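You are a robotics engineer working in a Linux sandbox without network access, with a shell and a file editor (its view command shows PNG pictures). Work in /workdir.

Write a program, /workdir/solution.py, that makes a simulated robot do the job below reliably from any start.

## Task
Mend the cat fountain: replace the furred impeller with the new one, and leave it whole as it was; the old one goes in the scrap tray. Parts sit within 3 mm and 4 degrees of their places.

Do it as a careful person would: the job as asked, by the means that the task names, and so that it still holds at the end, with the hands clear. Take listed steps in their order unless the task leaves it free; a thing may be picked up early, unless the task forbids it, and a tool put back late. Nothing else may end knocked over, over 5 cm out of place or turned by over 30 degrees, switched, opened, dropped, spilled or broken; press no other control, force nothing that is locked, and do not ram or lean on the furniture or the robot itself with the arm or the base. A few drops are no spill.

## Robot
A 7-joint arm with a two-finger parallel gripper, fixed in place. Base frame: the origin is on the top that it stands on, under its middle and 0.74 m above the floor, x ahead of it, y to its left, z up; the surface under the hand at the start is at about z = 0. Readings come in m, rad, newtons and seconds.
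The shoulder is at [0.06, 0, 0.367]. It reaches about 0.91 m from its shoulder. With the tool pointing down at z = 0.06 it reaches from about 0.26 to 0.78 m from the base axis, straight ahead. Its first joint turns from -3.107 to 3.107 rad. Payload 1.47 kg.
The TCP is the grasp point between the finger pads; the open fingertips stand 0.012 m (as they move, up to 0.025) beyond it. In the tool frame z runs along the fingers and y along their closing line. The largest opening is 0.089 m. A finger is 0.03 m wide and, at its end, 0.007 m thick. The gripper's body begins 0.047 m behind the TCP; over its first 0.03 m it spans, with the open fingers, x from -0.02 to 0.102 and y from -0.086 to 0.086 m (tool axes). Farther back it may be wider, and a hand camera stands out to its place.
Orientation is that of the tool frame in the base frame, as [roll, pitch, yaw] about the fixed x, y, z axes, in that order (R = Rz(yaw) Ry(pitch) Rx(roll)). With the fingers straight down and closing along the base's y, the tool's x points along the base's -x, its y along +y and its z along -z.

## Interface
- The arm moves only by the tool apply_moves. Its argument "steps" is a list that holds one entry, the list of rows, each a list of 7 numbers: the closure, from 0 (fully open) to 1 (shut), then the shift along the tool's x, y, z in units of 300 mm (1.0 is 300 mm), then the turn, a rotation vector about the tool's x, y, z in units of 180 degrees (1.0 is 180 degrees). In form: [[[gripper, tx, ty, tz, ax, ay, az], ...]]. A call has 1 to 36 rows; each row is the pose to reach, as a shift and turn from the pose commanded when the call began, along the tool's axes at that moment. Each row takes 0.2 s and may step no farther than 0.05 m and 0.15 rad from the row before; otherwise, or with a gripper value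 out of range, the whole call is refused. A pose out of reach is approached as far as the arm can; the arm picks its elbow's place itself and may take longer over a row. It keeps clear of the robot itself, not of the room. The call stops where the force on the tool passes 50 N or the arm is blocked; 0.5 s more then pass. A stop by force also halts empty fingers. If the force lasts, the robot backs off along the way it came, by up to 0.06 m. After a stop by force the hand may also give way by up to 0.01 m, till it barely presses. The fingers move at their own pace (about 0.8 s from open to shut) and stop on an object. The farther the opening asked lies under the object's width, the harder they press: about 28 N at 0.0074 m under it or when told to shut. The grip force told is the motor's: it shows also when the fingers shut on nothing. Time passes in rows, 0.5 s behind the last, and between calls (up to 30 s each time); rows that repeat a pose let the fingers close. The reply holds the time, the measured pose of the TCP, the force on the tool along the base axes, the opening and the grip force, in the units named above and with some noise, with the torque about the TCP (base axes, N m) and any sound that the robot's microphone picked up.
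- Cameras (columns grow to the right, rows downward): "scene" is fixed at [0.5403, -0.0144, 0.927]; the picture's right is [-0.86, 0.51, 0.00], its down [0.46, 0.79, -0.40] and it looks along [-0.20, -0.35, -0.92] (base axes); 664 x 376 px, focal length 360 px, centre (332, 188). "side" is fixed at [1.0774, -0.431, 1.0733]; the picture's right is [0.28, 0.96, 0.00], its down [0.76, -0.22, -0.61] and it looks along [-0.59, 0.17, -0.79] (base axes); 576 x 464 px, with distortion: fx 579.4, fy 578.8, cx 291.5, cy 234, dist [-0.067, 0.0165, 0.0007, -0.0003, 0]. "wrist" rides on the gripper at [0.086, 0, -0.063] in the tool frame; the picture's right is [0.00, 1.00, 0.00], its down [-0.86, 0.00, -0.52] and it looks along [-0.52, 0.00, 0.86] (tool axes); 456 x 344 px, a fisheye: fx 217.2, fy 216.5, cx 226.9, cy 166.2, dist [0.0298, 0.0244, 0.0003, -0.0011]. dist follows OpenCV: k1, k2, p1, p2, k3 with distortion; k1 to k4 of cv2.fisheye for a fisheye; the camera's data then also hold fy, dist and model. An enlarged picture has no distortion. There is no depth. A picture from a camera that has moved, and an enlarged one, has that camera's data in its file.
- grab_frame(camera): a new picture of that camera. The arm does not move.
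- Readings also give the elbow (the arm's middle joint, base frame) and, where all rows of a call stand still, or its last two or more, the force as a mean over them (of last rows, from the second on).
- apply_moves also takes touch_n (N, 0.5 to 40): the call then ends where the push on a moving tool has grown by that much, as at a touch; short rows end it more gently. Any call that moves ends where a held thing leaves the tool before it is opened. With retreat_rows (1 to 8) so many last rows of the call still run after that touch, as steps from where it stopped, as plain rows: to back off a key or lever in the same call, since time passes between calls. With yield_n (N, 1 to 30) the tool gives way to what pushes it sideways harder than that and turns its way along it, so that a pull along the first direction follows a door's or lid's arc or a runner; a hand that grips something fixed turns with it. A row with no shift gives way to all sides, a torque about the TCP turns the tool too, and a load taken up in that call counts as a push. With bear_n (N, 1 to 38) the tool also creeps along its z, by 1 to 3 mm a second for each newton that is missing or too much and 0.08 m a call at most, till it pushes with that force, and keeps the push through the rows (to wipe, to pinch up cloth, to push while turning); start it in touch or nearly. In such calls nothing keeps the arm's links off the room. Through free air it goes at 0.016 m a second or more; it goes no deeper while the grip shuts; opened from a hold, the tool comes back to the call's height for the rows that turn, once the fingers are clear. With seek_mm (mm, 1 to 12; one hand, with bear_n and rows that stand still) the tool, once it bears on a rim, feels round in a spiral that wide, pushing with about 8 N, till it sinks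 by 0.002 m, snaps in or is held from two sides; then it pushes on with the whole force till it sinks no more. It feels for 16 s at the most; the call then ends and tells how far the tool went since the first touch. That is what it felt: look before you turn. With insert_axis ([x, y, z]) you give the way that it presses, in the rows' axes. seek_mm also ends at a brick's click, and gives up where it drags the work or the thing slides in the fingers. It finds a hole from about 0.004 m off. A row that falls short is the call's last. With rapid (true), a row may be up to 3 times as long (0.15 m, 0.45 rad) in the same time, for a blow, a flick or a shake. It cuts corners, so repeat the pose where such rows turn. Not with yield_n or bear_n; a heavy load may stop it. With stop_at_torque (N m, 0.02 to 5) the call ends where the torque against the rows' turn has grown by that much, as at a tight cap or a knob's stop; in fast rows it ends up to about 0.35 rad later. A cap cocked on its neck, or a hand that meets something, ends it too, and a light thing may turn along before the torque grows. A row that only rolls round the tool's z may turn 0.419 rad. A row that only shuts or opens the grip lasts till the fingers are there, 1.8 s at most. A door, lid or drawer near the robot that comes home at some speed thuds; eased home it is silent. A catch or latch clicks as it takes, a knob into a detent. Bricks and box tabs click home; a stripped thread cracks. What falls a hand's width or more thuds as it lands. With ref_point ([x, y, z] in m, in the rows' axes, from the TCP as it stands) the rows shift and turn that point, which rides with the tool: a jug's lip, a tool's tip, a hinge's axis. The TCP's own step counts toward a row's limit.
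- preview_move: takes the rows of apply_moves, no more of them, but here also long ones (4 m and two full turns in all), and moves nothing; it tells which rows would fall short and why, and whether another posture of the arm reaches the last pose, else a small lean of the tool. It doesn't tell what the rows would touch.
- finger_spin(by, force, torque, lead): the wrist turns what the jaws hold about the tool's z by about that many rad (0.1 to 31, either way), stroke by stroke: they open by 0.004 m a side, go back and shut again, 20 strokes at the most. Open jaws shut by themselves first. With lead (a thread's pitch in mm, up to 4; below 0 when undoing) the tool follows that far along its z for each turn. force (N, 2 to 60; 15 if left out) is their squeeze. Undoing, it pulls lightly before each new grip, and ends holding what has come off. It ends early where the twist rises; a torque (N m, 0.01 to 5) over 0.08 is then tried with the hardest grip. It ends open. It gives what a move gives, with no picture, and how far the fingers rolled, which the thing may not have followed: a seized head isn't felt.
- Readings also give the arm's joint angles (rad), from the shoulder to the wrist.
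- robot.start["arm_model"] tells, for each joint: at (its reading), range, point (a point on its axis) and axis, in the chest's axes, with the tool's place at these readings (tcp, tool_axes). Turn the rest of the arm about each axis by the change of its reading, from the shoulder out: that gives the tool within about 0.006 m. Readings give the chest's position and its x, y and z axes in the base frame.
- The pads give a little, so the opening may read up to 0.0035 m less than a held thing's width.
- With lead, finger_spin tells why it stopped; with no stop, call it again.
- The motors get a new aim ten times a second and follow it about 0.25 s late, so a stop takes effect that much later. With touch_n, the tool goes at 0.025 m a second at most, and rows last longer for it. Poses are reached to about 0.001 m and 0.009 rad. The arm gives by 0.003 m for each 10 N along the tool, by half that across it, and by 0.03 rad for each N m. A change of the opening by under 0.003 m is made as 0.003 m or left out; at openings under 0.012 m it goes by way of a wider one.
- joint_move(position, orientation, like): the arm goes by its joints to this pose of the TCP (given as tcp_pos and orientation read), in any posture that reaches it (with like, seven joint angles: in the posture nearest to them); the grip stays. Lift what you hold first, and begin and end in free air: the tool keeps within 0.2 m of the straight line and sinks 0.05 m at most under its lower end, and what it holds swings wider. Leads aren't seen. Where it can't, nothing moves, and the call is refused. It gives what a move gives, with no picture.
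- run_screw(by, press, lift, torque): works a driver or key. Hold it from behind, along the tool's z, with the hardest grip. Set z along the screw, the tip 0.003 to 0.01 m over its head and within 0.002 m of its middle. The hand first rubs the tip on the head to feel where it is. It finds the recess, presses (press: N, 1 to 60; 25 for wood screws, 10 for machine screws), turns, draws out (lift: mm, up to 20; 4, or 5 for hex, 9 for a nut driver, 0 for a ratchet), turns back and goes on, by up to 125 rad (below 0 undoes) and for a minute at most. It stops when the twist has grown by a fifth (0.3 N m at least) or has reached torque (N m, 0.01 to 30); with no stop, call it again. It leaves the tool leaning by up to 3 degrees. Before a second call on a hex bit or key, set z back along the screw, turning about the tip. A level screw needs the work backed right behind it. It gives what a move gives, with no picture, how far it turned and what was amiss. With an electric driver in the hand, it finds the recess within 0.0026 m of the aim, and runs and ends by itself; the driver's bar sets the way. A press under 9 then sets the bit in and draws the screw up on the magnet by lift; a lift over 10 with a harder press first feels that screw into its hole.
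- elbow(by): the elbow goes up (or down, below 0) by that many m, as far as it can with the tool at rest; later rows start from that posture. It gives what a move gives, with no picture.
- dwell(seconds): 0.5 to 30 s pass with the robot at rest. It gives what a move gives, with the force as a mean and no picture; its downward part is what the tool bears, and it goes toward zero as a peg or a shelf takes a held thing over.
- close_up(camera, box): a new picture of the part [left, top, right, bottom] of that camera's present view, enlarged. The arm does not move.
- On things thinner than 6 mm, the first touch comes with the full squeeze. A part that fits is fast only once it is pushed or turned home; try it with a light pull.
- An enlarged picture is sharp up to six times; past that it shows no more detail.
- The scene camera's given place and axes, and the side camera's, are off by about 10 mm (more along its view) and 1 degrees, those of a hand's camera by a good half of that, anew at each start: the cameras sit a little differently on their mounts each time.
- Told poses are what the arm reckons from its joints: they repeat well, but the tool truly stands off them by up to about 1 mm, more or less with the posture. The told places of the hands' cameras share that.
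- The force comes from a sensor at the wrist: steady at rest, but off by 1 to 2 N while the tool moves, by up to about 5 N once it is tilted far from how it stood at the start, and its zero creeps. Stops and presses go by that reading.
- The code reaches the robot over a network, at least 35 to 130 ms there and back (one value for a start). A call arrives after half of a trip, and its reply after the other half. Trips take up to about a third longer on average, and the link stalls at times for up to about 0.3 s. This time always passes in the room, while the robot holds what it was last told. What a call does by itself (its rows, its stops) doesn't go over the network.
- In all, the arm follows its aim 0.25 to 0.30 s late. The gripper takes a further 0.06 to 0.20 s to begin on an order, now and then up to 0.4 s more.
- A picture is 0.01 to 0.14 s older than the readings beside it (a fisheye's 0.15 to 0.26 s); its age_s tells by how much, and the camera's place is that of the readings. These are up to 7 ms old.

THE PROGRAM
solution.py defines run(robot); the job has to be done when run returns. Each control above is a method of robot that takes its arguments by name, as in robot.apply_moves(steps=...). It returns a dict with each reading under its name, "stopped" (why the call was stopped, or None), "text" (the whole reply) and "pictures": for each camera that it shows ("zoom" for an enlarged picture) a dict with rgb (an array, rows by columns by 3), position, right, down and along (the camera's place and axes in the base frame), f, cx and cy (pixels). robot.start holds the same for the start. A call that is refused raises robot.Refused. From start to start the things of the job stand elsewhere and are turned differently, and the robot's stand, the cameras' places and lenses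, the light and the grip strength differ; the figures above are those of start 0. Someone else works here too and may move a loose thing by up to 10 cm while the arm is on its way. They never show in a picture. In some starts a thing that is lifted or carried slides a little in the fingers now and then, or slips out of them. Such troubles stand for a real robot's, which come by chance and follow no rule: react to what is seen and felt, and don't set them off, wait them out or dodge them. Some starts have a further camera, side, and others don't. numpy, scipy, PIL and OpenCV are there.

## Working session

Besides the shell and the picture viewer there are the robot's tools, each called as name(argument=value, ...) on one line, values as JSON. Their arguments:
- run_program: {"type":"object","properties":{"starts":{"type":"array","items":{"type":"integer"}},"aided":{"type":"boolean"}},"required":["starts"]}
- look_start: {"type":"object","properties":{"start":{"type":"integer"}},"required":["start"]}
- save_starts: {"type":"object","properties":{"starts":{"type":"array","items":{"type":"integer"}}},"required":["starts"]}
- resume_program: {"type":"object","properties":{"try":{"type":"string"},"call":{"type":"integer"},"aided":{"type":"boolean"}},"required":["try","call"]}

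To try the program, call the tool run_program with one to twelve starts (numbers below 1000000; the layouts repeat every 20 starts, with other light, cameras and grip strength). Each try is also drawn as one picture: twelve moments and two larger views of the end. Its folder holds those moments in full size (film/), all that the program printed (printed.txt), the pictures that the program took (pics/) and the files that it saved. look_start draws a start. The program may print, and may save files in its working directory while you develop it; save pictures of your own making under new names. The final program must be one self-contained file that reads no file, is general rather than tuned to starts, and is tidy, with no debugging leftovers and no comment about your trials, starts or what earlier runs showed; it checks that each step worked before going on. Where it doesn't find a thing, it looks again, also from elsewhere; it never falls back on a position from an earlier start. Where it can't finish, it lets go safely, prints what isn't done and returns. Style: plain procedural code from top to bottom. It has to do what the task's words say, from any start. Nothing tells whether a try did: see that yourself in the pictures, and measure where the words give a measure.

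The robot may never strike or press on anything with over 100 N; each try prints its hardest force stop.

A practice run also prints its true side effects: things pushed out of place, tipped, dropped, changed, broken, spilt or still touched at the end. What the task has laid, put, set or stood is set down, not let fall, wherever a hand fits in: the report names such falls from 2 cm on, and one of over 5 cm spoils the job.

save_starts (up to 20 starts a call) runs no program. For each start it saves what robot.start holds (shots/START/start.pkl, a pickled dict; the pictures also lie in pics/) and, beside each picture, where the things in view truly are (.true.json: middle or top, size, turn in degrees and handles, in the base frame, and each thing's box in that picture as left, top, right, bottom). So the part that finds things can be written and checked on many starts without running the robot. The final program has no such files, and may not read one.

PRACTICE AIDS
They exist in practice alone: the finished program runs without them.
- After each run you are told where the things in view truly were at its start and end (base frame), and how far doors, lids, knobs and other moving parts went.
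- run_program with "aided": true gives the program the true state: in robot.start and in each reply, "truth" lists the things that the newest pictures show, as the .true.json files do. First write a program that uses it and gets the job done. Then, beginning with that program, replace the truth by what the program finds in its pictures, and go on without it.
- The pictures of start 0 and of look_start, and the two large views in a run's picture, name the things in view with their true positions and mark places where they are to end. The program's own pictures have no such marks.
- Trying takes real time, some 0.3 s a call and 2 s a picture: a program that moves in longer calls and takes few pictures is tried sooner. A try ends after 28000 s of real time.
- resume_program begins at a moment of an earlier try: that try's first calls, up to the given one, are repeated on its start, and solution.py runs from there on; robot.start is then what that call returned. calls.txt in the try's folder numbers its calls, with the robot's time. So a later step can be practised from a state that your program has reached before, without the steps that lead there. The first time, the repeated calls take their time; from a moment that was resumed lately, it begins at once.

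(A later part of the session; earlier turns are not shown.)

```bash
cd /workdir && cat build.sh && wc -l fin/* && cat fin/a_head.py fin/b_move.py
```

```text
#!/bin/bash
cd /workdir/fin; cat a_head.py b_move.py c_shapes.py d_see.py f_bench.py g_plan.py h_look.py i_job.py z_debug.py $1 > ../solution.py; cd ..; python -m pyflakes solution.py 2>/dev/null; python -c "import solution"
  118 fin/a_head.py
  131 fin/b_move.py
   72 fin/c_shapes.py
  246 fin/d_see.py
  124 fin/f_bench.py
  236 fin/g_plan.py
  157 fin/h_look.py
  256 fin/i_job.py
   46 fin/z_debug.py
 1386 total
"""Mend the cat fountain: take it apart, swap the impeller, put it together again."""
import cv2
import numpy as np
from scipy import ndimage
from scipy.spatial.transform import Rotation

# The things, in metres. seat: height of the foot in the whole fountain; body: height of its wide part;
# width: where the fingers take it; tip: height of the fingertips over the foot; waist: where they take it
# when it has fallen over; ribs: edges that they go between; fold: its turning symmetry (0: round);
# tint: weights of log red, green and blue that make it stand out; spot: size of its patch of that tint.
PARTS = {
    'spout': dict(seat=0.092, height=0.031, body=0.031, radius=0.0235, width=0.0463, tip=0.010, waist=0.025,
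                  ribs=10, fold=10, tint=(0, 1, -1.2), spot=0.013),
    'dish': dict(seat=0.066, height=0.026, body=0.014, radius=0.090, width=0.0495, tip=0.0130,
                 fold=18, tint=(-1, 0.5, 1), spot=0.045),
    'filter': dict(seat=0.053, height=0.022, body=0.009, radius=0.066, width=0.039, tip=0.0115,
                   fold=6, tint=(-1.2, 1.2, -0.2), spot=0.012),
    'carrier': dict(seat=0.050, height=0.030, body=0.013, radius=0.081, width=0.027, tip=0.010,
                    fold=24, tint=(-0.8, -0.4, 0.2), spot=0.04),
    'cover': dict(seat=0.019, height=0.089, body=0.028, radius=0.026, width=0.016, tip=0.040, waist=0.052,
                  fold=0, tint=(-0.3, -0.3, 0), spot=0.016),
    'old impeller': dict(seat=0.014, height=0.027, body=0.027, radius=0.011, width=0.022, tip=0.0155, waist=0.020,
                         ribs=6, fold=2, tint=(-1, 0.2, -0.1), seated_tint=(1.4, 0, -1.6), spot=0.007),
    'new impeller': dict(seat=0.014, height=0.027, body=0.027, radius=0.011, width=0.022, tip=0.0155, waist=0.020,
                         ribs=6, fold=6, tint=(-1, 0.6, 0), spot=0.007),
    'pump': dict(seat=0.0, height=0.027, body=0.027, radius=0.026, width=0.043,
                 fold=0, tint=(-0.3, -0.3, 0), spot=0.016),
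    'tray': dict(height=0.022, radius=0.068, fold=2, tint=(0.8, -1, 0), spot=0.028),
}
STACK = ('cover', 'carrier', 'filter', 'dish', 'spout')
BASIN_RADIUS, BASIN_BORE, BASIN_HEIGHT = 0.088, 0.078, 0.072
TRAY_INSIDE, TRAY_OUTSIDE, TRAY_FLOOR = np.array([0.050, 0.035]), np.array([0.055, 0.040]), 0.004

OPENING = 0.0887
SHOULDER = np.array([0.06, 0.0, 0.367])
STAND_LOW, STAND_HIGH = np.array([-0.135, -0.145, 0.0]), np.array([0.145, 0.205, 0.1])
LOOKOUT_HEIGHT = 0.41
UP, FLAT = np.array([0.0, 0.0, 1.0]), np.array([1.0, 1.0, 0.0])
CELL, GRID = 0.01, (141, 141, 30)

arm = {}      # the robot, its commanded pose and opening, what it holds and how, and its last reply
world = {}    # what is known of the bench and of the wrist camera's mount
where = {}    # name -> (foot position, rotation), for the things that are not in the hand
seated = []   # what is in the fountain, from the pump up


class Stuck(Exception):
    """A step cannot be finished."""


    """A step went amiss and is to be tried again."""


# ---------------------------------------------------------------- geometry

def rot(vector):
    return Rotation.from_rotvec(vector).as_matrix()


def rot_z(angle):
    return rot(np.multiply.outer(angle, UP))


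def wrap(angle, period=2 * np.pi):
    return (angle + period / 2) % period - period / 2


def tilt(R):
    return np.arccos(np.clip(R[2, 2], -1, 1))


def apart(a, b):
    """Distance between places, on the level."""
    return np.linalg.norm((a - b)[..., :2], axis=-1)


def heading(R):
    return np.arctan2(R[..., 1, 0], R[..., 0, 0])


def bearing(p):
    """Direction of a place as seen from the arm's first joint."""
    return np.arctan2(p[..., 1] - SHOULDER[1], p[..., 0] - SHOULDER[0])


def radial(p):
    """Distance of a place from the arm's first joint, on the level."""
    return apart(p, SHOULDER)


def facing(R):
    """The way that the camera's side of a tool faces, from the fingers' closing line."""
    return np.arctan2(R[..., 0, 1], -R[..., 1, 1])


def joint_gap(*gaps):
    """Distance from a body, given the distances from its faces along axes at right angles."""
    gaps = np.array(gaps)
    return np.linalg.norm(np.maximum(gaps, 0), axis=0) + np.minimum(gaps.max(axis=0), 0)


def cylinder_gap(points, pose, radius, height, bore=-1.0):
    x, y, z = np.moveaxis((points - pose[0]) @ pose[1], -1, 0)
    out = np.hypot(x, y)
    return joint_gap(np.maximum(out - radius, bore - out), np.maximum(z - height, -z))


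def tool_down(yaw, lean=0.0):
    """Fingers down, camera towards yaw; lean swings the fingertips to the camera's side."""
    return rot_z(yaw) @ rot([0.0, -lean, 0.0]) @ np.diag([1.0, -1.0, -1.0])


def fingertip(width):
    """How far the fingertips stand beyond the TCP at this opening."""
    return np.sqrt(0.055 ** 2 - (width / 2 - 0.0089) ** 2) - 0.030


# ---------------------------------------------------------------- moving

def measured():
    reply = arm['reply']
    return np.array(reply['tcp_pos']), Rotation.from_euler('xyz', reply['orientation']).as_matrix()


def force():
    reply = arm['reply']
    return np.array(reply.get('mean force', reply['ft_force']))


def heard(sound):
    return any(line.startswith('heard') and sound in line for line in arm['reply']['text'].split('\n'))


def follow(poses, **options):
    """Run through tool poses, one a row. False if the arm stopped or fell short."""
    for first in range(0, len(poses), 36):
        chunk = poses[first:first + 36]
        p0, R0 = arm['p'], arm['R']
        closure = np.clip(1 - arm['width'] / OPENING, 0, 1)
        rows = [[closure, *(R0.T @ (p - p0) / 0.3), *(Rotation.from_matrix(R0.T @ R).as_rotvec() / np.pi)]
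                for p, R in chunk]
        reply = arm['reply'] = arm['robot'].apply_moves(steps=[np.array(rows).tolist()], **options)
        arm['p'], arm['R'] = chunk[-1]
        log(reply)  #DEBUG
        if reply['stopped'] or 'out of reach' in reply['text']:
            arm['p'], arm['R'] = measured()
            return False
    return True


def catch_up():
    """In free air the arm stands where it was sent, so its readings correct the record of that."""
    p, R = measured()
    arm['p'] = arm['p'] + 0.5 * (p - arm['p'])
    arm['R'] = arm['R'] @ rot(0.5 * Rotation.from_matrix(arm['R'].T @ R).as_rotvec())


def move(p, R=None, step=0.03, rest=1, **options):
    """A straight move, then some rows at rest."""
    p0, R0 = arm['p'], arm['R']
    turn = Rotation.from_matrix(R0.T @ (R0 if R is None else R)).as_rotvec()
    count = int(max(np.linalg.norm(p - p0) / step, np.linalg.norm(turn) / 0.12)) + 1
    shares = [*np.linspace(0, 1, count + 1)[1:], *[1.0] * rest]
    return follow([(p0 + (p - p0) * s, R0 @ rot(turn * s)) for s in shares], **options)


def settle(p, R, within=0.0006):
    """Move to a pose close by, and correct until the readings agree with it."""
    for _ in range(3):
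        catch_up()
        move(p, R, step=0.01, rest=2)
        if np.linalg.norm(p - measured()[0]) < within:
            break


def shift_up(by, **options):
    return move(arm['p'] + by * UP, **options)


def set_fingers(width):
    arm['width'] = width
    follow([(arm['p'], arm['R'])])


def swing(start, end, count):
    """Poses from one tool pose to another that keep off the arm's foot and the wrist's stops."""
    (p0, R0), (p1, R1) = start, end
    b0 = bearing(p0)
    sweep = bearing(p1) - b0
    spin = sweep + wrap(facing(R1) - bearing(p1)) - wrap(facing(R0) - b0)
    tilt = Rotation.from_matrix(R0.T @ rot_z(-spin) @ R1).as_rotvec()
    least = min(radial(p0), radial(p1), 0.3)
    poses = []
    for s in np.linspace(0, 1, count + 1)[1:]:
        p = p0 + (p1 - p0) * s
        p = p + (p - SHOULDER) * FLAT * max(0.0, least / radial(p) - 1)
        poses.append((p, rot_z(spin * s) @ R0 @ rot(tilt * s)))
    return poses


def glide(start, end):
    """swing() in as many rows as a smooth move takes."""
    fine = [start] + swing(start, end, 20)
    length = max(max(np.linalg.norm(b[0] - a[0]) / 0.035, Rotation.from_matrix(a[1].T @ b[1]).magnitude() / 0.13)
                 for a, b in zip(fine, fine[1:]))
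    return swing(start, end, int(20 * length) + 1)


def sweep_to(p, R):
    path = glide((arm['p'], arm['R']), (p, R))
    return follow(path + path[-1:] * 2)


def lookout(way, out=0.3, aside=0.0, lean=0.3):
    """A tool pose high over the bench, so far out along a bearing and so far aside of it."""
    p = SHOULDER * FLAT + rot_z(way) @ [out, aside, LOOKOUT_HEIGHT]
    return p, tool_down(bearing(p), lean)


def rise():
    if arm['p'][2] < LOOKOUT_HEIGHT - 0.01:
        outward = (arm['p'] - SHOULDER) * FLAT / radial(arm['p'])
        shift_up(min(0.1, LOOKOUT_HEIGHT - arm['p'][2]), rest=0)
        move(arm['p'] * FLAT + LOOKOUT_HEIGHT * UP - outward * max(radial(arm['p']) - 0.55, 0))


def twisted():
    joints = arm['reply']['joint angles']
    return abs(joints[2]) > 1.5 or abs(joints[4]) > 1.8


def untwist(way):
    """Go to the lookout on a bearing and bring the arm into its plain posture there."""
    rise()
    move(arm['p'], rot_z(np.clip(arm['reply']['joint angles'][6], -0.4, 0.4)) @ arm['R'], rest=0)
    p, R = lookout(way, 0.4)
    if sweep_to(p, R) and not twisted():
        return
    try:
        arm['reply'] = arm['robot'].joint_move(
            position=p.tolist(), orientation=Rotation.from_matrix(R).as_euler('xyz').tolist(),
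            like=[float(way), -0.1, 0, 1.6, 0, 1.1, 0])
        log(arm['reply'])  #DEBUG
    except arm['robot'].Refused:
        note('REFUSED')  #DEBUG
        return
    arm['p'], arm['R'] = measured()
    move(p, R, rest=2)
```

```bash
cd /workdir && cat fin/c_shapes.py fin/d_see.py
```

```text
# ---------------------------------------------------------------- shapes

def arc(radius, z, start=0.0, end=2 * np.pi, count=49):
    angles = np.linspace(start, end, count)
    return np.stack([radius * np.cos(angles), radius * np.sin(angles), np.full(count, z)], axis=1)


def drum(*rims):
    """The convex body between some (radius, height) rims."""
    return np.vstack([arc(radius, z)[:-1] for radius, z in rims])


def block(xs, ys, zs):
    return np.stack(np.meshgrid(xs, ys, zs, indexing='ij'), axis=-1).reshape(-1, 3).astype(float)


def repeat(shade, piece, fold):
    return [(shade, piece @ rot_z(k * 2 * np.pi / fold).T) for k in range(fold)]


def impeller_shape(stem_shade, vane_tops):
    vanes = [(2, block((0, 0.0108), (-0.0008, 0.0008), (0.016, top)) @ rot_z(k * np.pi / 3).T)
             for k, top in enumerate(vane_tops)]
    return [(stem_shade, drum((0.0072, 0), (0.0072, 0.0137))), (2, drum((0.011, 0.0137), (0.011, 0.0161))),
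            (2, drum((0.0031, 0.016), (0.0031, 0.027))), *vanes]


PETAL = np.vstack([block([0.0211], (-0.0053, 0.0053), (0.0205, 0.0296)), block([0.024], [0], (0.0205, 0.0296))])
FILTER_PAD = np.vstack([arc(0.0625, 0.009, 0.015, np.pi / 3 - 0.015, 9), [0.0016, 0.0009, 0.009]])

# Each thing as convex pieces from the foot up: (shade, corners). A higher shade has more of its tint.
SHAPES = {
    'spout': [(1, drum((0.0138, 0), (0.0138, 0.0205))), (1, drum((0.0218, 0.0205), (0.0218, 0.0296))),
              *repeat(1, PETAL, 10), (1, drum((0.0065, 0.029), (0.0065, 0.031)))],
    'dish': [(1, drum((0.09, 0.006), (0.09, 0.014))), *repeat(0, arc(0.0024, 0.01, count=13) + [0.072, 0, 0], 18),
             (1, drum((0.0245, 0.01), (0.0245, 0.026)))],
    'filter': [(1, drum((0.0664, 0.009))), *repeat(0, FILTER_PAD, 6), (1, drum((0.0195, 0.009), (0.0195, 0.022)))],
    'carrier': [(1, drum((0.0778, 0.0126))), *repeat(2, block((0.0303, 0.0701), (-0.00125, 0.00125), [0.0035]), 24),
                (1, drum((0.0135, 0.0035), (0.0135, 0.03)))],
    'cover': [(1, drum((0.026, 0), (0.026, 0.0265), (0.0245, 0.028))),
              (1, drum((0.008, 0.028), (0.008, 0.0875), (0.007, 0.089)))],
    'old impeller': impeller_shape(2, (0.027, 0.027, 0.019) * 2),
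    'new impeller': impeller_shape(1, (0.027,) * 6),
    'pump': [(1, drum((0.0262, 0.0055), (0.0262, 0.0195))), (1, drum((0.0215, 0.0195), (0.0215, 0.027)))],
    'tray': [(1, np.vstack([block((-0.054, 0.054), (-0.033, 0.033), (0, 0.022)),
                            block((-0.048, 0.048), (-0.039, 0.039), (0, 0.022))]))],
}
PLAIN = {'dish': SHAPES['dish'][:1], 'carrier': SHAPES['carrier'][:1],
         'filter': [SHAPES['filter'][0], (0, drum((0.0625, 0.009))), SHAPES['filter'][-1]]}


def corners_of(name, pose):
    return pose[0] + np.vstack([corners for _, corners in SHAPES[name]]) @ pose[1].T


def middle_of(name, pose):
    return pose[0] + pose[1][:, 2] * PARTS[name]['height'] / 2


def hand_shape(width):
    """The fingers, their links and the palm as convex pieces in tool axes, drawn a little too large."""
    half, end = width / 2, fingertip(width)
    pieces = [block((-0.016, 0.016), (half - 0.0008, half + 0.008), (end + 0.0005, end - 0.05)),
              block((-0.016, 0.016), (half, half + 0.014), (end - 0.019, end - 0.05)),
              np.vstack([block((-0.018, 0.018), (half + 0.002, half + 0.024), (end - 0.04, end - 0.05)),
                         block((-0.018, 0.018), (0.004, 0.03), [-0.085])]),
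              np.vstack([block((-0.014, 0.014), (half + 0.02, half + 0.044), (end - 0.06, end - 0.07)),
                         block((-0.014, 0.014), (0.03, 0.05), [-0.10])])]
    palm = block((-0.04, 0.04), (-0.055, 0.055), (-0.064, -0.09))
    return [piece * [1, side, 1] for piece in pieces for side in (-1, 1)] + [palm]


# ---------------------------------------------------------------- seeing

def camera_pose(view, mount=None):
    """Place and axes (right, down, along) of a view's camera, with the wrist camera's mount put right."""
    axes = np.array([view['right'], view['down'], view['along']]).T
    if not view['on hand']:
        return view['position'], axes
    mount = world['mount'] if mount is None else mount
    return view['position'] + axes @ mount[:3], axes @ rot(mount[3:])


def project(view, points, mount=None):
    position, axes = camera_pose(view, mount)
    c = (points - position) @ axes
    out = np.hypot(c[..., 0], c[..., 1]) + 1e-9
    k = np.append(view.get('dist', []), np.zeros(5))
    if view.get('model') == 'fisheye':
        angle = np.minimum(np.arctan2(out, c[..., 2]), 1.6)
        radius = angle * np.polyval([k[3], k[2], k[1], k[0], 1], angle ** 2)
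    else:
        slope = np.minimum(out / np.maximum(c[..., 2], 1e-6), 1.8)
        radius = slope * np.polyval([k[4], k[1], k[0], 1], slope ** 2)
    return c[..., :2] * (radius / out)[..., None] * [view['f'], view.get('fy', view['f'])] + [view['cx'], view['cy']]


def sample(image, pixels, order=1):
    return ndimage.map_coordinates(image, [pixels[..., 1], pixels[..., 0]], order=order, mode='nearest')


def paint(canvas, corners, value):
    cv2.fillConvexPoly(canvas, cv2.convexHull(np.round(corners * 16).astype(np.int32)), value, shift=4)


def make_view(picture, tool=None, width=OPENING):
    """A picture with its colours as logarithms and a mask of what the hand leaves open."""
    view = dict(picture, log=np.log(picture['rgb'].astype(np.float32) + 20), tints={})
    view['on hand'] = tool is not None
    view['open'] = np.zeros(picture['rgb'].shape[:2], np.uint8)
    view['open'][2:-2, 2:-2] = 1
    if view.get('model') == 'fisheye':
        rows, columns = np.indices(view['open'].shape)
        view['open'][np.hypot(columns - view['cx'], rows - view['cy']) > 1.1 * view['f']] = 0
    if tool is not None:
        for piece in hand_shape(width):
            shares = np.linspace(0, 1, 4)[:, None, None, None]
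            edges = (piece[:, None] * shares + piece * (1 - shares)).reshape(-1, 3)
            paint(view['open'], project(view, tool[0] + edges @ tool[1].T), 0)
    return view


def without(view, bodies):
    """A view in which some convex bodies, given by their corners, are masked as well."""
    hidden = np.zeros_like(view['open'])
    for corners in bodies:
        paint(hidden, project(view, corners), 1)
    return dict(view, open=view['open'] * (1 - cv2.dilate(hidden, np.ones((5, 5), np.uint8))), tints={})


def tinted(view, name, blur):
    """The picture in the tint of a thing, blurred by so many pixels, without the hand."""
    blur = 2 ** (round(2 * np.log2(max(blur, 0.7))) / 2)
    tint = PARTS[name].get('seated_tint' if name in seated else 'tint', PARTS[name]['tint'])
    if (tint, blur) not in view['tints']:
        shown = view['open'].astype(np.float32) + 1e-5
        image, weight = (cv2.GaussianBlur(layer, (0, 0), blur)
                         for layer in (view['log'] @ np.float32(tint) * shown, shown))
        view['tints'][tint, blur] = image / weight
    return view['tints'][tint, blur]


def screened(view, points):
    """Which points lie behind the basin's wall or down in the pump."""
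    if 'pump' not in where or apart(points, where['pump'][0]).min() > 0.2:
        return np.zeros(len(points), bool)
    rays = points + np.multiply.outer(np.linspace(0, 0.5, 24), view['position'] - points)
    return ((cylinder_gap(rays, where['pump'], BASIN_RADIUS, BASIN_HEIGHT, BASIN_BORE + 0.003).min(axis=0) < 0)
            | (cylinder_gap(points, where['pump'], 0.015, PARTS['pump']['height']) < 0))


def outline(view, name, pose, count=300, plain=False):
    """Points on the edges that a thing shows in a view, and picture directions towards less of its tint.

    plain leaves out the holes, spokes and slots of the big parts. Also gives the share of it that is in view.
    """
    pieces = SHAPES[name]
    if plain and name in PLAIN:
        pieces = PLAIN[name]
    cuts = np.cumsum([len(corners) for _, corners in pieces])[:-1]
    local = np.vstack([corners for _, corners in pieces])
    pixels = project(view, pose[0] + local @ pose[1].T)
    low, zoom = pixels.min(axis=0), 480 / max(np.ptp(pixels, axis=0).max(), 1)
    drawn = (pixels - low) * zoom + 10
    layers = list(zip(pieces, np.split(drawn, cuts)))
    from_above = (camera_pose(view)[0] - pose[0]) @ pose[1][:, 2] > PARTS[name]['height'] / 2
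    canvas, sides = np.zeros((500, 500), np.uint8), []
    for (shade, corners), flat in layers if from_above else layers[::-1]:
        paint(canvas, flat, shade)
        hull = cv2.convexHull(flat.astype(np.float32), returnPoints=False).ravel()
        both = np.hstack([corners, flat])[hull]
        sides.append(np.stack([both, np.roll(both, -1, axis=0)], axis=1))
    sides = np.concatenate(sides)
    along = sides[:, 1] - sides[:, 0]
    lengths = np.linalg.norm(along[:, 3:], axis=1) + 1e-9
    marks = (np.arange(2 * count) + 0.5) * lengths.sum() / (2 * count)
    side = np.searchsorted(np.cumsum(lengths), marks)
    spots = sides[side, 1] - along[side] * ((np.cumsum(lengths)[side] - marks) / lengths[side])[:, None]
    normals = along[side, :2:-1] * [1, -1] / lengths[side, None]
    inner, outer = (sample(canvas, spots[:, 3:] + away * normals, 0).astype(int) for away in (-1.8, 1.8))
    shown = (inner != outer) & (sample(view['open'], (spots[:, 3:] - 10) / zoom + low, 0) > 0)
    shown &= ~screened(view, pose[0] + spots[:, :3] @ pose[1].T)
    share = shown.sum() / max((inner != outer).sum(), 1)
    return spots[shown, :3], (normals * np.sign(inner - outer)[:, None])[shown], share


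def pixel_size(view, place):
    """Metres to a pixel, at a place."""
    return np.linalg.norm(place - view['position']) / view['f']


def find_edges(view, name, pixels, normals, reach):
    """For each outline point, how far out the nearest fitting edge lies (pixels), and how clear it is (0 to 1)."""
    step = max(reach / 8, 0.5)
    image = tinted(view, name, step)
    offsets = np.arange(-11, 12) * step
    profile = sample(image, pixels[:, None] + offsets[:, None] * normals[:, None])
    drop = profile[:, :-2] - profile[:, 2:]
    peak = (drop[:, 1:-1] >= drop[:, :-2]) & (drop[:, 1:-1] > drop[:, 2:])
    worth = np.sqrt(np.maximum(drop[:, 1:-1], 0)) * peak * np.exp(-0.5 * (offsets[2:-2] / reach) ** 2)
    best = worth.argmax(axis=1) + 1
    before, top, after = (drop[np.arange(len(best)), best + k] for k in (-1, 0, 1))
    offset = offsets[best + 1] + step * np.clip(0.5 * (after - before) / np.maximum(2 * top - before - after, 1e-6), -1, 1)
    found, across = pixels + offset[:, None] * normals, normals[:, ::-1] * [step, -step]
    askew = sample(image, found + across) - sample(image, found - across)
    clear = np.clip(top / 0.06 - 0.25, 0, 1) * (worth.max(axis=1) > 0) * (np.abs(askew) < 0.7 * top)
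    return offset, clear * sample(view['open'], found, 0)


def nudged(pose, change, axes, name):
    """A pose shifted, and turned about the thing's middle, along the given axes."""
    middle = middle_of(name, pose)
    turn = rot(axes @ change[3:6])
    return middle + axes @ change[:3] + turn @ (pose[0] - middle), turn @ pose[1]


def fit(name, views, guess, spread, axes=np.eye(3), reach=0.006, plain=False, mount_spread=0.0):
    """Lay a thing's outline on the edges in some views. Gives its pose and the share of the outline that fits.

    spread: how far the guess may be off, in shift and turn along the axes. reach: how far to look for edges at first.
    """
    spread = np.maximum(np.concatenate([spread, [1.0], np.repeat([0.006, 0.01], 3) * mount_spread]), 1e-6)
    free = np.flatnonzero(spread > 1e-6)
    change, support = np.zeros(13), 0.0

    def place(view, local, x):
        p, R = nudged(guess, x, axes, name)
        return project(view, p + local @ R.T, world['mount'] + x[7:])

    for narrow in (1, 1, 0.6, 0.6, 0.35, 0.2, 0.1, 0, 0):
        normal, pull, fitting = np.diag(spread[free] ** -2.0), -change[free] / spread[free] ** 2, []
        for view in views:
            local, normals, shown = outline(view, name, nudged(guess, change, axes, name), plain=plain)
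            if len(local) < 12:
                continue
            pixels = place(view, local, change)
            span = max(narrow * reach / pixel_size(view, guess[0]), 2.0)
            offset, clear = find_edges(view, name, pixels + change[6] * normals, normals, span)
            slopes = np.stack([np.sum((place(view, local, change + 1e-5 * np.eye(13)[k]) - pixels) * normals, axis=1) / 1e-5
                               + (k == 6) for k in free], axis=1)
            weight = clear / (1 + (offset / (0.4 * span)) ** 2) * 400 * shown / len(local) / span ** 2
            normal += slopes.T @ (slopes * weight[:, None])
            pull += slopes.T @ (weight * offset)
            fitting.append((np.mean(clear * (np.abs(offset) < 1.2)), shown))
        if not fitting:
            break
        change[free] += np.linalg.solve(normal, pull)
        share, shown = np.transpose(fitting)
        support = share @ shown / max(shown.sum(), 0.4)
    world['mount'] = world['mount'] + change[7:]
    return nudged(guess, change, axes, name), support


def refit(name, views, guess, spread, axes=np.eye(3)):
    """fit(), tried again from other turns about the thing's axis if the first result is poor."""
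    period = 2 * np.pi / max(PARTS[name]['fold'], 1)
    spread = np.array(spread) * [1, 1, 1, 1, 1, PARTS[name]['fold'] > 0]
    best = fit(name, views, guess, spread, axes)
    count = min(int(period * PARTS[name]['radius'] / 0.008) + 2, 6) if PARTS[name]['fold'] else 1
    for turn, reach in [(0, 0.003), (0, 0.012), *((wrap(period * k / count, period), 0.006) for k in range(1, count))]:
        if best[1] > 0.8:
            break
        best = max(best, fit(name, views, (guess[0], guess[1] @ rot_z(turn)), spread, axes, reach),
                   key=lambda result: result[1])
    return best


def standing_out(name, views, places, count):
    """The places, some way apart, that show a spot of a thing's tint and size in all views."""
    size, votes = PARTS[name]['spot'], []
    for view in views:
        pixels = project(view, places)
        blur = size / pixel_size(view, places.mean(axis=0))
        contrast = sample(tinted(view, name, blur) - tinted(view, name, 2.5 * blur), pixels)
        votes.append(np.ma.array(contrast, mask=sample(view['open'], pixels, 0) == 0))
    votes = np.ma.array(votes)
    vote = ((votes.mean(axis=0) - votes.std(axis=0)) * np.minimum(votes.count(axis=0) / min(len(views), 3), 1)).filled(0)
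    found = []
    while len(found) < count and vote.max() > 0.01:
        found.append(places[vote.argmax()])
        vote[np.linalg.norm(places - found[-1], axis=1) < PARTS[name]['radius'] + 0.015] = 0
    return found


def attitudes(name, most_tilt):
    """Rotations of a thing whose axes are spread evenly, up to a tilt."""
    step = 0.25 if PARTS[name]['radius'] > 0.05 else 0.4
    turns = np.arange(12) * np.pi / 12 if name == 'tray' else [0.0]
    return [rot([lean * np.cos(way), lean * np.sin(way), 0]) @ rot_z(turn)
            for lean in np.arange(0, most_tilt + 0.01, step) for turn in turns
            for way in np.linspace(0, 2 * np.pi, int(2 * np.pi * abs(np.sin(lean)) / step) + 1, endpoint=False)]


def recognise(name, views, middle, most_tilt):
    """The best pose of a thing near a place, and the share of its outline that fits."""
    step = PARTS[name]['radius'] / 16 + 0.002
    steps = np.arange(-3, 4) * step
    shifts = block(steps, steps, steps if most_tilt else [0.0])
    seeds = []
    for R in attitudes(name, most_tilt):
        foot, score = middle - R[:, 2] * PARTS[name]['height'] / 2, np.zeros(len(shifts))
        for view in views:
            local, normals, shown = outline(view, name, (foot, R), 40, plain=True)
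            blur = 0.7 * step / pixel_size(view, middle)
            pixels = project(view, foot + local @ R.T + shifts[:, None])
            inner, outer = (sample(tinted(view, name, blur), pixels + away * normals, 0) for away in (-blur, blur))
            score += shown * np.tanh((inner - outer) / 0.25).sum(axis=1) / max(len(local), 1)
        seeds.append((score.max(), (foot + shifts[score.argmax()], R)))
    spread = [0.02, 0.02, 0.02, 0.3, 0.3, 0.3] if most_tilt else [0.02, 0.02, 0.002, 0.005, 0.005, 0.3]
    best = (None, -1.0)
    for _, seed in sorted(seeds, key=lambda scored: -scored[0])[:8]:
        rough, _ = fit(name, views, seed, np.array(spread) * [1, 1, 1, 1, 1, name == 'tray'], seed[1], 2 * step, plain=True)
        best = max(best, refit(name, views, rough, spread, rough[1]), key=lambda result: result[1])
        if best[1] > 0.85:
            break
    return best
```

```bash
cd /workdir && cat fin/f_bench.py fin/g_plan.py
```

```text
# ---------------------------------------------------------------- the bench

def colours(view):
    """Brightness, warmth and greenness of a view's pixels."""
    return cv2.GaussianBlur(view['log'], (0, 0), 1.2) @ np.float32([[0, 0.6, -1], [1, 0.4, 1], [0, -1, 0]])


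def wood_colour(views, foot):
    """Straight lines for the warmth and the greenness of the bench against its brightness, from around the fountain."""
    ring, seen = foot * FLAT + np.vstack([arc(radius, 0.0, count=150) for radius in (0.12, 0.135, 0.15)]), []
    for view in views:
        pixels = project(view, ring)
        pixels = np.round(pixels[sample(view['open'], pixels, 0) > 0]).astype(int)
        seen.append(colours(view)[pixels[:, 1], pixels[:, 0]])
    seen = np.vstack(seen)
    light = np.stack([np.ones(len(seen)), seen[:, 0]], axis=1)
    miss = seen[:, 1:] - np.median(seen[:, 1:], axis=0)
    for tolerance in (0.08, 0.06, 0.05, 0.04):
        near = np.abs(miss).max(axis=1) < tolerance
        lines = np.linalg.lstsq(light[near], seen[near, 1:], rcond=None)[0]
        miss = seen[:, 1:] - light @ lines
    return lines


def bare_wood(view, lines):
    """Mask of the pixels that show the bare bench."""
    colour = colours(view)
    warm, green = np.moveaxis(colour[..., 1:] - lines[0] - colour[..., :1] * lines[1], -1, 0)
    shade = np.clip(np.median(colour[..., 0][np.hypot(warm, green) < 0.03]) - colour[..., 0], 0, 1)
    likely = ((warm > -0.035 - 0.6 * shade * abs(lines[1, 0])) & (warm < 0.12 + 0.2 * shade)
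              & (np.abs(green) < 0.04 + 0.04 * shade))
    labels = np.where(likely, cv2.GC_PR_FGD, cv2.GC_PR_BGD).astype(np.uint8)
    labels[(view['open'] == 0) | (np.abs(green) > 0.15) | (warm < -0.25)] = cv2.GC_BGD
    layers = np.dstack([colour[..., 0] * 60 - 120, warm * 400 + 128, green * 400 + 128])
    cv2.grabCut(np.clip(layers, 0, 255).astype(np.uint8), labels, None, np.zeros((1, 65)), np.zeros((1, 65)), 2,
                cv2.GC_INIT_WITH_MASK)
    return cv2.erode(np.uint8(labels == cv2.GC_PR_FGD), np.ones((3, 3), np.uint8))


def leaflet_face(views, points):
    """The leaning plane through some points on which the views show the same print: its normal and offset."""
    prints = []
    for view in views:
        pixels, grey = project(view, points), view['log'][..., 1]
        detail = np.tanh(8 * (cv2.GaussianBlur(grey, (0, 0), 2.5) - cv2.GaussianBlur(grey, (0, 0), 7)))
        prints.append(sample(detail, pixels) * sample(view['open'], pixels, 0))
    agreement = np.sum(prints, axis=0) ** 2 - np.sum(np.square(prints), axis=0)
    best = (-np.inf, None, None)
    for way, lean, _ in block(np.arange(0, 2 * np.pi, 0.025), np.arange(0.3, 0.7, 0.05), [0]):
        normal = np.array([np.cos(way) * np.cos(lean), np.sin(way) * np.cos(lean), np.sin(lean)])
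        votes = np.convolve(np.bincount(((points @ normal + 2) / 0.004).astype(int), agreement), np.ones(3), 'same')
        if votes.max() > best[0]:
            best = (votes.max(), normal, (votes.argmax() + 0.5) * 0.004 - 2)
    return best[1:]


def map_bench(views):
    """Map the bench top, and the clutter on it: a place is free where some view shows bare wood through it."""
    foot = where['pump'][0]
    corner = (foot - CELL * (np.array(GRID) // 2)) * FLAT
    cells = corner + CELL * np.moveaxis(np.indices(GRID), 0, -1)
    known = [foot + drum((BASIN_RADIUS + 0.005, 0), (BASIN_RADIUS + 0.005, 0.08)),
             block(*zip(STAND_LOW - 0.01, STAND_HIGH + 0.01)), SHOULDER * FLAT + drum((0.06, 0), (0.06, 0.3)),
             *(corners_of(name, pose) for name, pose in where.items())]
    lines, pixels = wood_colour(views, foot), [project(view, cells) for view in views]
    free = sum(sample(bare_wood(view, lines), at, 0) for view, at in zip(views, pixels)) > 0
    patches, _ = ndimage.label(ndimage.binary_opening(free[..., 0]))
    top = np.zeros(GRID[:2], np.uint8)
    paint(top, np.argwhere(patches == 1 + np.bincount(patches.ravel())[1:].argmax())[:, ::-1], 1)
    inland = ndimage.distance_transform_edt(top) * CELL

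    # Things stand where they hide the bench top from two views or more.
    seen, hiding = np.zeros(GRID, int), np.zeros(GRID, int)
    for view, at in zip(views, pixels):
        shown, eye = sample(without(view, known)['open'], at, 0), view['position']
        behind = eye + (cells - eye) * (eye[2] / (eye[2] - cells[..., 2:]))
        seen += shown
        hiding += shown * (sample(inland, (behind - corner)[..., 1::-1] / CELL, 0) > 0.015)
    solid = ndimage.binary_opening(~free & (hiding > 1), np.ones((2, 2, 2)))
    blocked = ~free & (seen > 0) & (ndimage.distance_transform_edt(~solid.any(axis=2)) * CELL < 0.04)[..., None]

    # The largest of them is the leaflet, which leans back towards the wall.
    pieces, _ = ndimage.label(blocked)
    largest = pieces == 1 + np.bincount(pieces[solid], minlength=2)[1:].argmax()
    normal, offset = leaflet_face(views, cells[largest])
    ahead, along = cells @ normal - offset, cells @ np.cross(normal, UP) / np.linalg.norm(normal[:2])
    ends = np.percentile(along[largest & (np.abs(ahead) < CELL) & (np.abs(cells[..., 2] - 0.06) < 0.04)], [1, 99])
    beyond = np.maximum(ends[0] - along, along - ends[1])
    blocked &= ~(largest & (beyond < 0.08) & (ahead < 0.2))

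    # What else reaches down to the bench blocks all the room under it.
    pieces, _ = ndimage.label(blocked)
    blocked &= np.isin(pieces, pieces[..., :10][solid[..., :10]])
    blocked = np.logical_or.accumulate(blocked[..., ::-1], axis=2)[..., ::-1]
    blocked |= (beyond < CELL) & (ahead < 0.005) & (ahead > -0.2)
    blocked |= ((inland == 0) & (ahead[..., 0] < -0.1))[..., None] | (radial(cells) < 0.08)
    distance = ndimage.distance_transform_edt(~blocked) - ndimage.distance_transform_edt(blocked)
    world.update(corner=corner, inland=inland, clutter=(distance - np.sign(distance) / 2) * CELL)
    world['face'] = normal, offset, ends  #DEBUG


def clutter_gap(points):
    """Distance of points from what stands about on the bench."""
    gap = ndimage.map_coordinates(world['clutter'], np.moveaxis((points - world['corner']) / CELL, -1, 0),
                                  order=1, mode='nearest')
    return joint_gap(gap, points[..., 2] - GRID[2] * CELL)


def things_gap(points, ignore=()):
    """Distance of points from the robot's stand, the basin, the tray and the parts."""
    gaps = [joint_gap(*np.moveaxis(np.maximum(STAND_LOW - points, points - STAND_HIGH), -1, 0)),
            cylinder_gap(points, where['pump'], BASIN_RADIUS + 0.002, BASIN_HEIGHT, BASIN_BORE)]
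    for name, pose in where.items():
        part = PARTS[name]
        if name == 'tray':
            across = np.abs((points - pose[0]) @ pose[1][:, :2])
            wall = np.maximum((across - TRAY_OUTSIDE).max(axis=-1), (TRAY_INSIDE - across).min(axis=-1))
            gaps.append(joint_gap(wall, points[..., 2] - part['height']))
        elif name not in ignore:
            gaps += [cylinder_gap(points, pose, part['radius'], part['body']),
                     cylinder_gap(points, pose, part['width'] / 2, part['height'])]
    return np.min(gaps, axis=0)


# ---------------------------------------------------------------- planning

def hand_points(width):
    """Points on the outside of the hand, in tool axes."""
    half, end = width / 2, fingertip(width)
    points = []
    for side in (-1, 1):
        for x in (-0.015, 0.0, 0.015):
            points += [(x, side * (half + out), end - back)
                       for out, back in ((0, 0), (0.008, 0), (0.012, 0.025), (0.024, 0.04), (0.034, 0.06))]
            points += [(x * 1.3, side * (half + 0.042), z) for z in (-0.05, -0.08)]
        points += [(x, side * 0.018, z) for x in (0.07, 0.102) for z in (-0.047, -0.08)]
        points += [(x, side * 0.05, z) for x in (-0.038, 0.038) for z in (-0.065, -0.10, -0.14)]
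        points += [(-0.062, side * 0.022, z) for z in (-0.09, -0.13)]
    points += [(0.086, 0.0, -0.045), (0.06, 0.0, -0.085), (0.04, 0.0, -0.06), (-0.04, 0.0, -0.06)]
    points += [(0.052 * np.cos(a), 0.052 * np.sin(a), z) for a in np.arange(8) * np.pi / 4 for z in (-0.17, -0.22)]
    return np.array(points)


def part_points(name):
    """Points on the outside of a part, in its own axes."""
    part = PARTS[name]
    rims = [(part['radius'] * share, 0.0) for share in (0.25, 0.5, 0.75, 1)]
    rims += [(part['radius'], part['body']), (part['width'] / 2, part['height'])]
    return np.vstack([arc(radius, z, count=21)[1:] for radius, z in rims])


def carried(width):
    """Points on the hand and on what it holds, in tool axes."""
    if not arm['held']:
        return hand_points(width)
    foot, R = arm['grasp']
    return np.vstack([hand_points(PARTS[arm['held']]['width']), foot + part_points(arm['held']) @ R.T])


def wrist_point(p, R):
    """Where the forearm ends, for tool poses in rows."""
    z = R[..., 2]
    out = p - 0.247 * z - SHOULDER
    out = out - z * np.sum(out * z, axis=-1, keepdims=True)
    return p - 0.247 * z - 0.076 * out / np.linalg.norm(out, axis=-1, keepdims=True)


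def stretch(p, R):
    return np.linalg.norm(wrist_point(p, R) - SHOULDER, axis=-1)


def awkwardness(p, R):
    """Grows as the wrist nears its stop, and as the tool lines up with the forearm. Infinite out of reach."""
    to_wrist, span = wrist_point(p, R) - SHOULDER, stretch(p, R)
    bend = np.arccos(np.clip((span ** 2 + 0.3512 ** 2 - 0.2977 ** 2) / (2 * span * 0.3512), -1, 1))
    dip = np.arcsin(-to_wrist[..., 2] / span) + bend + 0.2226
    out = to_wrist * FLAT / np.linalg.norm(to_wrist * FLAT, axis=-1, keepdims=True)
    forearm = out * np.cos(dip)[..., None] - UP * np.sin(dip)[..., None]
    kink = np.arccos(np.clip(np.sum(forearm * R[..., 2], axis=-1), -1, 1))
    roll = wrap(facing(R) - bearing(p))
    cost = 0.1 * roll ** 2 + 5 * np.maximum(0.35 - kink, 0) + 20 * np.maximum(span - 0.62, 0)
    return np.where((span > 0.15) & (span < 0.639) & (np.abs(roll) < 2.5), cost, np.inf)


def room(p, R, local, ignore=()):
    """Least distances of points of the tool from the known things and from the clutter, for tool poses in rows."""
    points = p[..., None, :] + local @ np.swapaxes(R, -1, -2)
    wrist = wrist_point(p, R)[..., None, :]
    forearm = wrist + (SHOULDER + 0.25 * UP - wrist) * np.array([[0.0], [0.15], [0.3]])
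    return [np.minimum(gap(points).min(axis=-1), gap(forearm).min(axis=-1) - 0.055)
            for gap in (lambda at: things_gap(at, ignore), clutter_gap)]


def ground_cost(p, R, width):
    lowest = p[..., 2] + (R[..., 2, :] @ hand_points(width).T).min(axis=-1)
    return np.where(lowest > 0.0018, 200 * np.maximum(0.007 - lowest, 0), np.inf)


def pose_cost(p, R, width, ignore):
    """How unwelcome tool poses in rows are, together with the way down to them."""
    p, R = np.broadcast_arrays(p[..., None], R)
    p = p[..., 0]
    cost = np.maximum(awkwardness(p, R), awkwardness(p + 0.06 * UP, R)) + ground_cost(p, R, width)
    fine = np.isfinite(cost)
    things, clutter = np.minimum(*(room(p[fine] + rise * UP, R[fine], hand_points(width), ignore) for rise in (0, 0.06)))
    cost[fine] += (np.where(things > 0.003, 100 * np.maximum(0.02 - things, 0), np.inf)
                   + 80 * np.maximum(0.03 - clutter, 0))
    return cost


def tool_for(pose, grasp):
    """The tool poses that hold a part at some poses. grasp is the part's pose in tool axes."""
    R = pose[1] @ grasp[1].T
    return pose[0] - R @ grasp[0], R


def grasps(name):
    """Ways to hold a part, up to a turn about its axis, each with a cost."""
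    part, found = PARTS[name], []
    end = fingertip(part['width'])
    for lean in np.arange(-5, 6) * 0.1:
        R = tool_down(0.0, lean)
        tcp = UP * (part['tip'] + 0.015 * abs(np.sin(lean))) - R[:, 2] * end
        found.append((6 * abs(lean) + 8 * max(abs(lean) - 0.2, 0), (-R.T @ tcp, R.T)))
    if 'waist' in part and tilt(where[name][1]) > 0.3:
        for lean, aside, depth in block(np.arange(-18, 19) * 0.13, (-0.009, 0, 0.009), (0.011, 0.007, 0.004)):
            R = tool_down(0.0, lean)
            tcp = UP * part['waist'] - R @ [aside, 0, end - depth]
            if abs(lean) > 0.3:
                found.append((4 + 0.5 * abs(lean) + 40 * abs(aside) - 120 * depth, (-R.T @ tcp, R.T)))
    return found


def on_axis(place):
    """The things that stand one over the other at a place."""
    return [name for name, (foot, R) in where.items() if apart(foot, place) < 0.012 and tilt(R) < 0.1]


def bench_spots(name, kept=()):
    """Free places for a part on the bench, or on a flat part that is needed later, and their costs."""
    radius, fountain = PARTS[name]['radius'], where['pump'][0]
    cells = np.argwhere(world['inland'] > max(0.8 * radius, 0.05))
    feet, inland = world['corner'] + CELL * np.pad(cells, ((0, 0), (0, 1))), world['inland'][tuple(cells.T)]
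    free = np.min([np.minimum(clutter_gap(feet + z * UP), things_gap(feet + z * UP, [name]))
                   for z in np.arange(0, 0.11, 0.02)], axis=0)
    for foot, size in [*kept, (fountain, BASIN_RADIUS), (where['tray'][0], TRAY_INSIDE[0])]:
        free = np.minimum(free, apart(feet, foot) - size)
    free -= radius
    costs = (2 * apart(feet, fountain) + 10 * np.maximum(radial(feet) - 0.66, 0) + 10 * np.maximum(0.33 - radial(feet), 0)
             + 10 * np.maximum(0.1 - inland, 0) + 100 * np.maximum(0.025 - free, 0))
    if 'waist' in PARTS[name]:
        costs += 15 * np.maximum(0.08 - free, 0)
    usable = np.flatnonzero((free > 0.012) & (radial(feet) < 0.78) & (cells % 2 == 0).all(axis=1))
    best = usable[np.argsort(costs[usable])[:120]]
    feet, costs = list(feet[best]), list(costs[best])
    for below in STACK[STACK.index(name) + 1:-1] if name in STACK[1:] else ():
        foot, R = where[below]
        if below not in seated and tilt(R) < 0.1 and all(where[other][0][2] <= foot[2] for other in on_axis(foot)):
            feet.append(foot + PARTS[below]['height'] * UP)
            costs.append(1.6)
    return np.reshape(feet, (-1, 3)), np.array(costs)


def tray_spots():
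    foot, R = where['tray']
    local = block(np.linspace(-0.024, 0.024, 5), (-0.01, 0.0, 0.01), [0.0])
    return foot * FLAT + local @ R.T + TRAY_FLOOR * UP, 20 * np.linalg.norm(local, axis=1)


def resting(name, R):
    """Where a part's foot is when it rests on the origin in a rotation."""
    return -UP * corners_of(name, (np.zeros(3), R))[:, 2].min()


def best_end(name, grasp, R, spots):
    """The cheapest pose for a held part at one of some spots, turned at will about the upright, and its cost."""
    feet, costs = spots
    if not len(feet):
        return np.inf, None
    feet, turns = feet + (resting(name, R) if tilt(R) > 0.1 else 0), rot_z(np.arange(24) * np.pi / 12) @ R
    ignore = [name, *(other for foot in feet if foot[2] > 0.02 and tilt(R) < 0.1 for other in on_axis(foot))]
    cost = pose_cost(*tool_for((feet[:, None], turns), grasp), PARTS[name]['width'] + 0.016, ignore) + costs[:, None]
    spot, turn = np.unravel_index(cost.argmin(), cost.shape)
    return cost[spot, turn], (feet[spot], turns[turn])


def seat_of(name):
    return where['pump'][0] + PARTS[name]['seat'] * UP


def plan(name, goal):
    """How to take a part to its seat, the tray or the bench: the grasp, and the part's pose at the end."""
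    part, (foot, R) = PARTS[name], where[name]
    width, fallen = part['width'] + 0.02, tilt(R) > 0.3
    spins = np.arange(60) * np.pi / 30 + (np.arctan2(R[2, 1], R[2, 0]) if tilt(R) > 0.1 else 0)
    ribbing = 0.3 * (1 + np.cos(part['ribs'] * (spins + np.pi / 2))) if 'ribs' in part and not fallen else 0
    tilts = [(0.0, 0.0)]
    if fallen and 'waist' in part and goal != 'seat':
        tilts += [(0.0 if goal == 'tray' else 8.0, angle) for angle in (-1.4, 1.4, *[np.pi] * (goal == 'tray'))]
    options = []
    for cost, grasp in grasps(name):
        tools = tool_for((foot, R @ rot_z(spins)), grasp)
        taking = cost + ribbing + 3 * np.abs(tools[1][:, 2, 1]) + pose_cost(*tools, width, [name, *on_axis(foot)])
        for extra, angle in tilts:
            tipped = rot([0.0, angle, 0.0])
            least = taking.min() + extra + ground_cost(*tool_for((resting(name, tipped) * (angle != 0), tipped), grasp), width)
            if np.isfinite(least):
                options.append((least, grasp, taking + extra, tipped))
    best = (np.inf, None, None, None)
    if goal != 'seat':
        spots = tray_spots() if goal == 'tray' else bench_spots(name, world['kept'])
    for count, (least, grasp, taking, tipped) in enumerate(sorted(options, key=lambda option: option[0])):
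        if least > best[0] - 0.3 or (count > 12 and np.isfinite(best[0])):
            break
        if goal == 'seat':
            yaws = world['yaw'][name] + np.arange(6) * np.pi / 3 * (name == 'new impeller')
            turns = rot_z(np.add.outer(yaws, spins).ravel())
            cost = pose_cost(*tool_for((seat_of(name), turns), grasp), width, [name, *seated]) + np.tile(taking, 6)
            cost, spin, end = cost.min(), spins[cost.argmin() % 60], (seat_of(name), turns[cost.argmin()])
        else:
            cost, end = best_end(name, grasp, tipped, spots)
            cost, spin = cost + taking.min(), spins[taking.argmin()]
        if cost < best[0]:
            best = (cost, grasp, rot_z(-spin), end)
    cost, grasp, back, end = best
    if grasp is None:
        return None
    note('plan', name, goal, 'cost %.2f lean %.2f' % (cost, tilt(-grasp[1])), end[0].round(3), 'tilt %.1f' % tilt(end[1]))  #DEBUG
    return (grasp[0], grasp[1] @ back), (end[0], end[1] @ back)


def travel(p, R, width=None):
    """Go up as far as needed, across, and down to a tool pose."""
    start, local, routes = (arm['p'], arm['R']), carried(max(arm['width'], width or 0)), []
    for level in np.arange(min(start[0][2], p[2]), 0.45, 0.01):
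        a, b = ((place * FLAT + max(place[2], level) * UP, turn) for place, turn in (start, (p, R)))
        places, turns = map(np.array, zip(a, *swing(a, b, 30)))
        ground = places[:, 2] + (turns[:, 2] @ local.T).min(axis=1)
        from_ends = np.minimum(apart(places, a[0]), apart(places, b[0]))
        short = 0.0
        for gap, wanted in zip([*room(places, turns, local), ground], (0.016, 0.03, 0.016)):
            ends = np.maximum(min(gap[0], gap[-1]) - 0.002, 0.005)
            short += max(np.max(np.minimum(wanted, ends + from_ends) - gap), 0.0)
        if stretch(places, turns).max() < 0.646 or not routes:
            routes.append((round(short, 3), level, a, b))
        if short < 0.0005:
            break
    short, level, a, b = min(routes, key=lambda route: route[:2])
    note('travel level %.3f short %.3f' % (level, short))  #DEBUG
    fine = a[0][2] < start[0][2] + 0.001 or move(a[0], rest=0)
    arm['width'] = width or arm['width']
    if b[0][2] < p[2] + 0.001:
        fine = fine and sweep_to(p, R)
    else:
        fine = fine and follow(glide(a, b)) and move(p, rest=2)
    if not fine:
        raise Again('the arm did not get through')
    catch_up()
```

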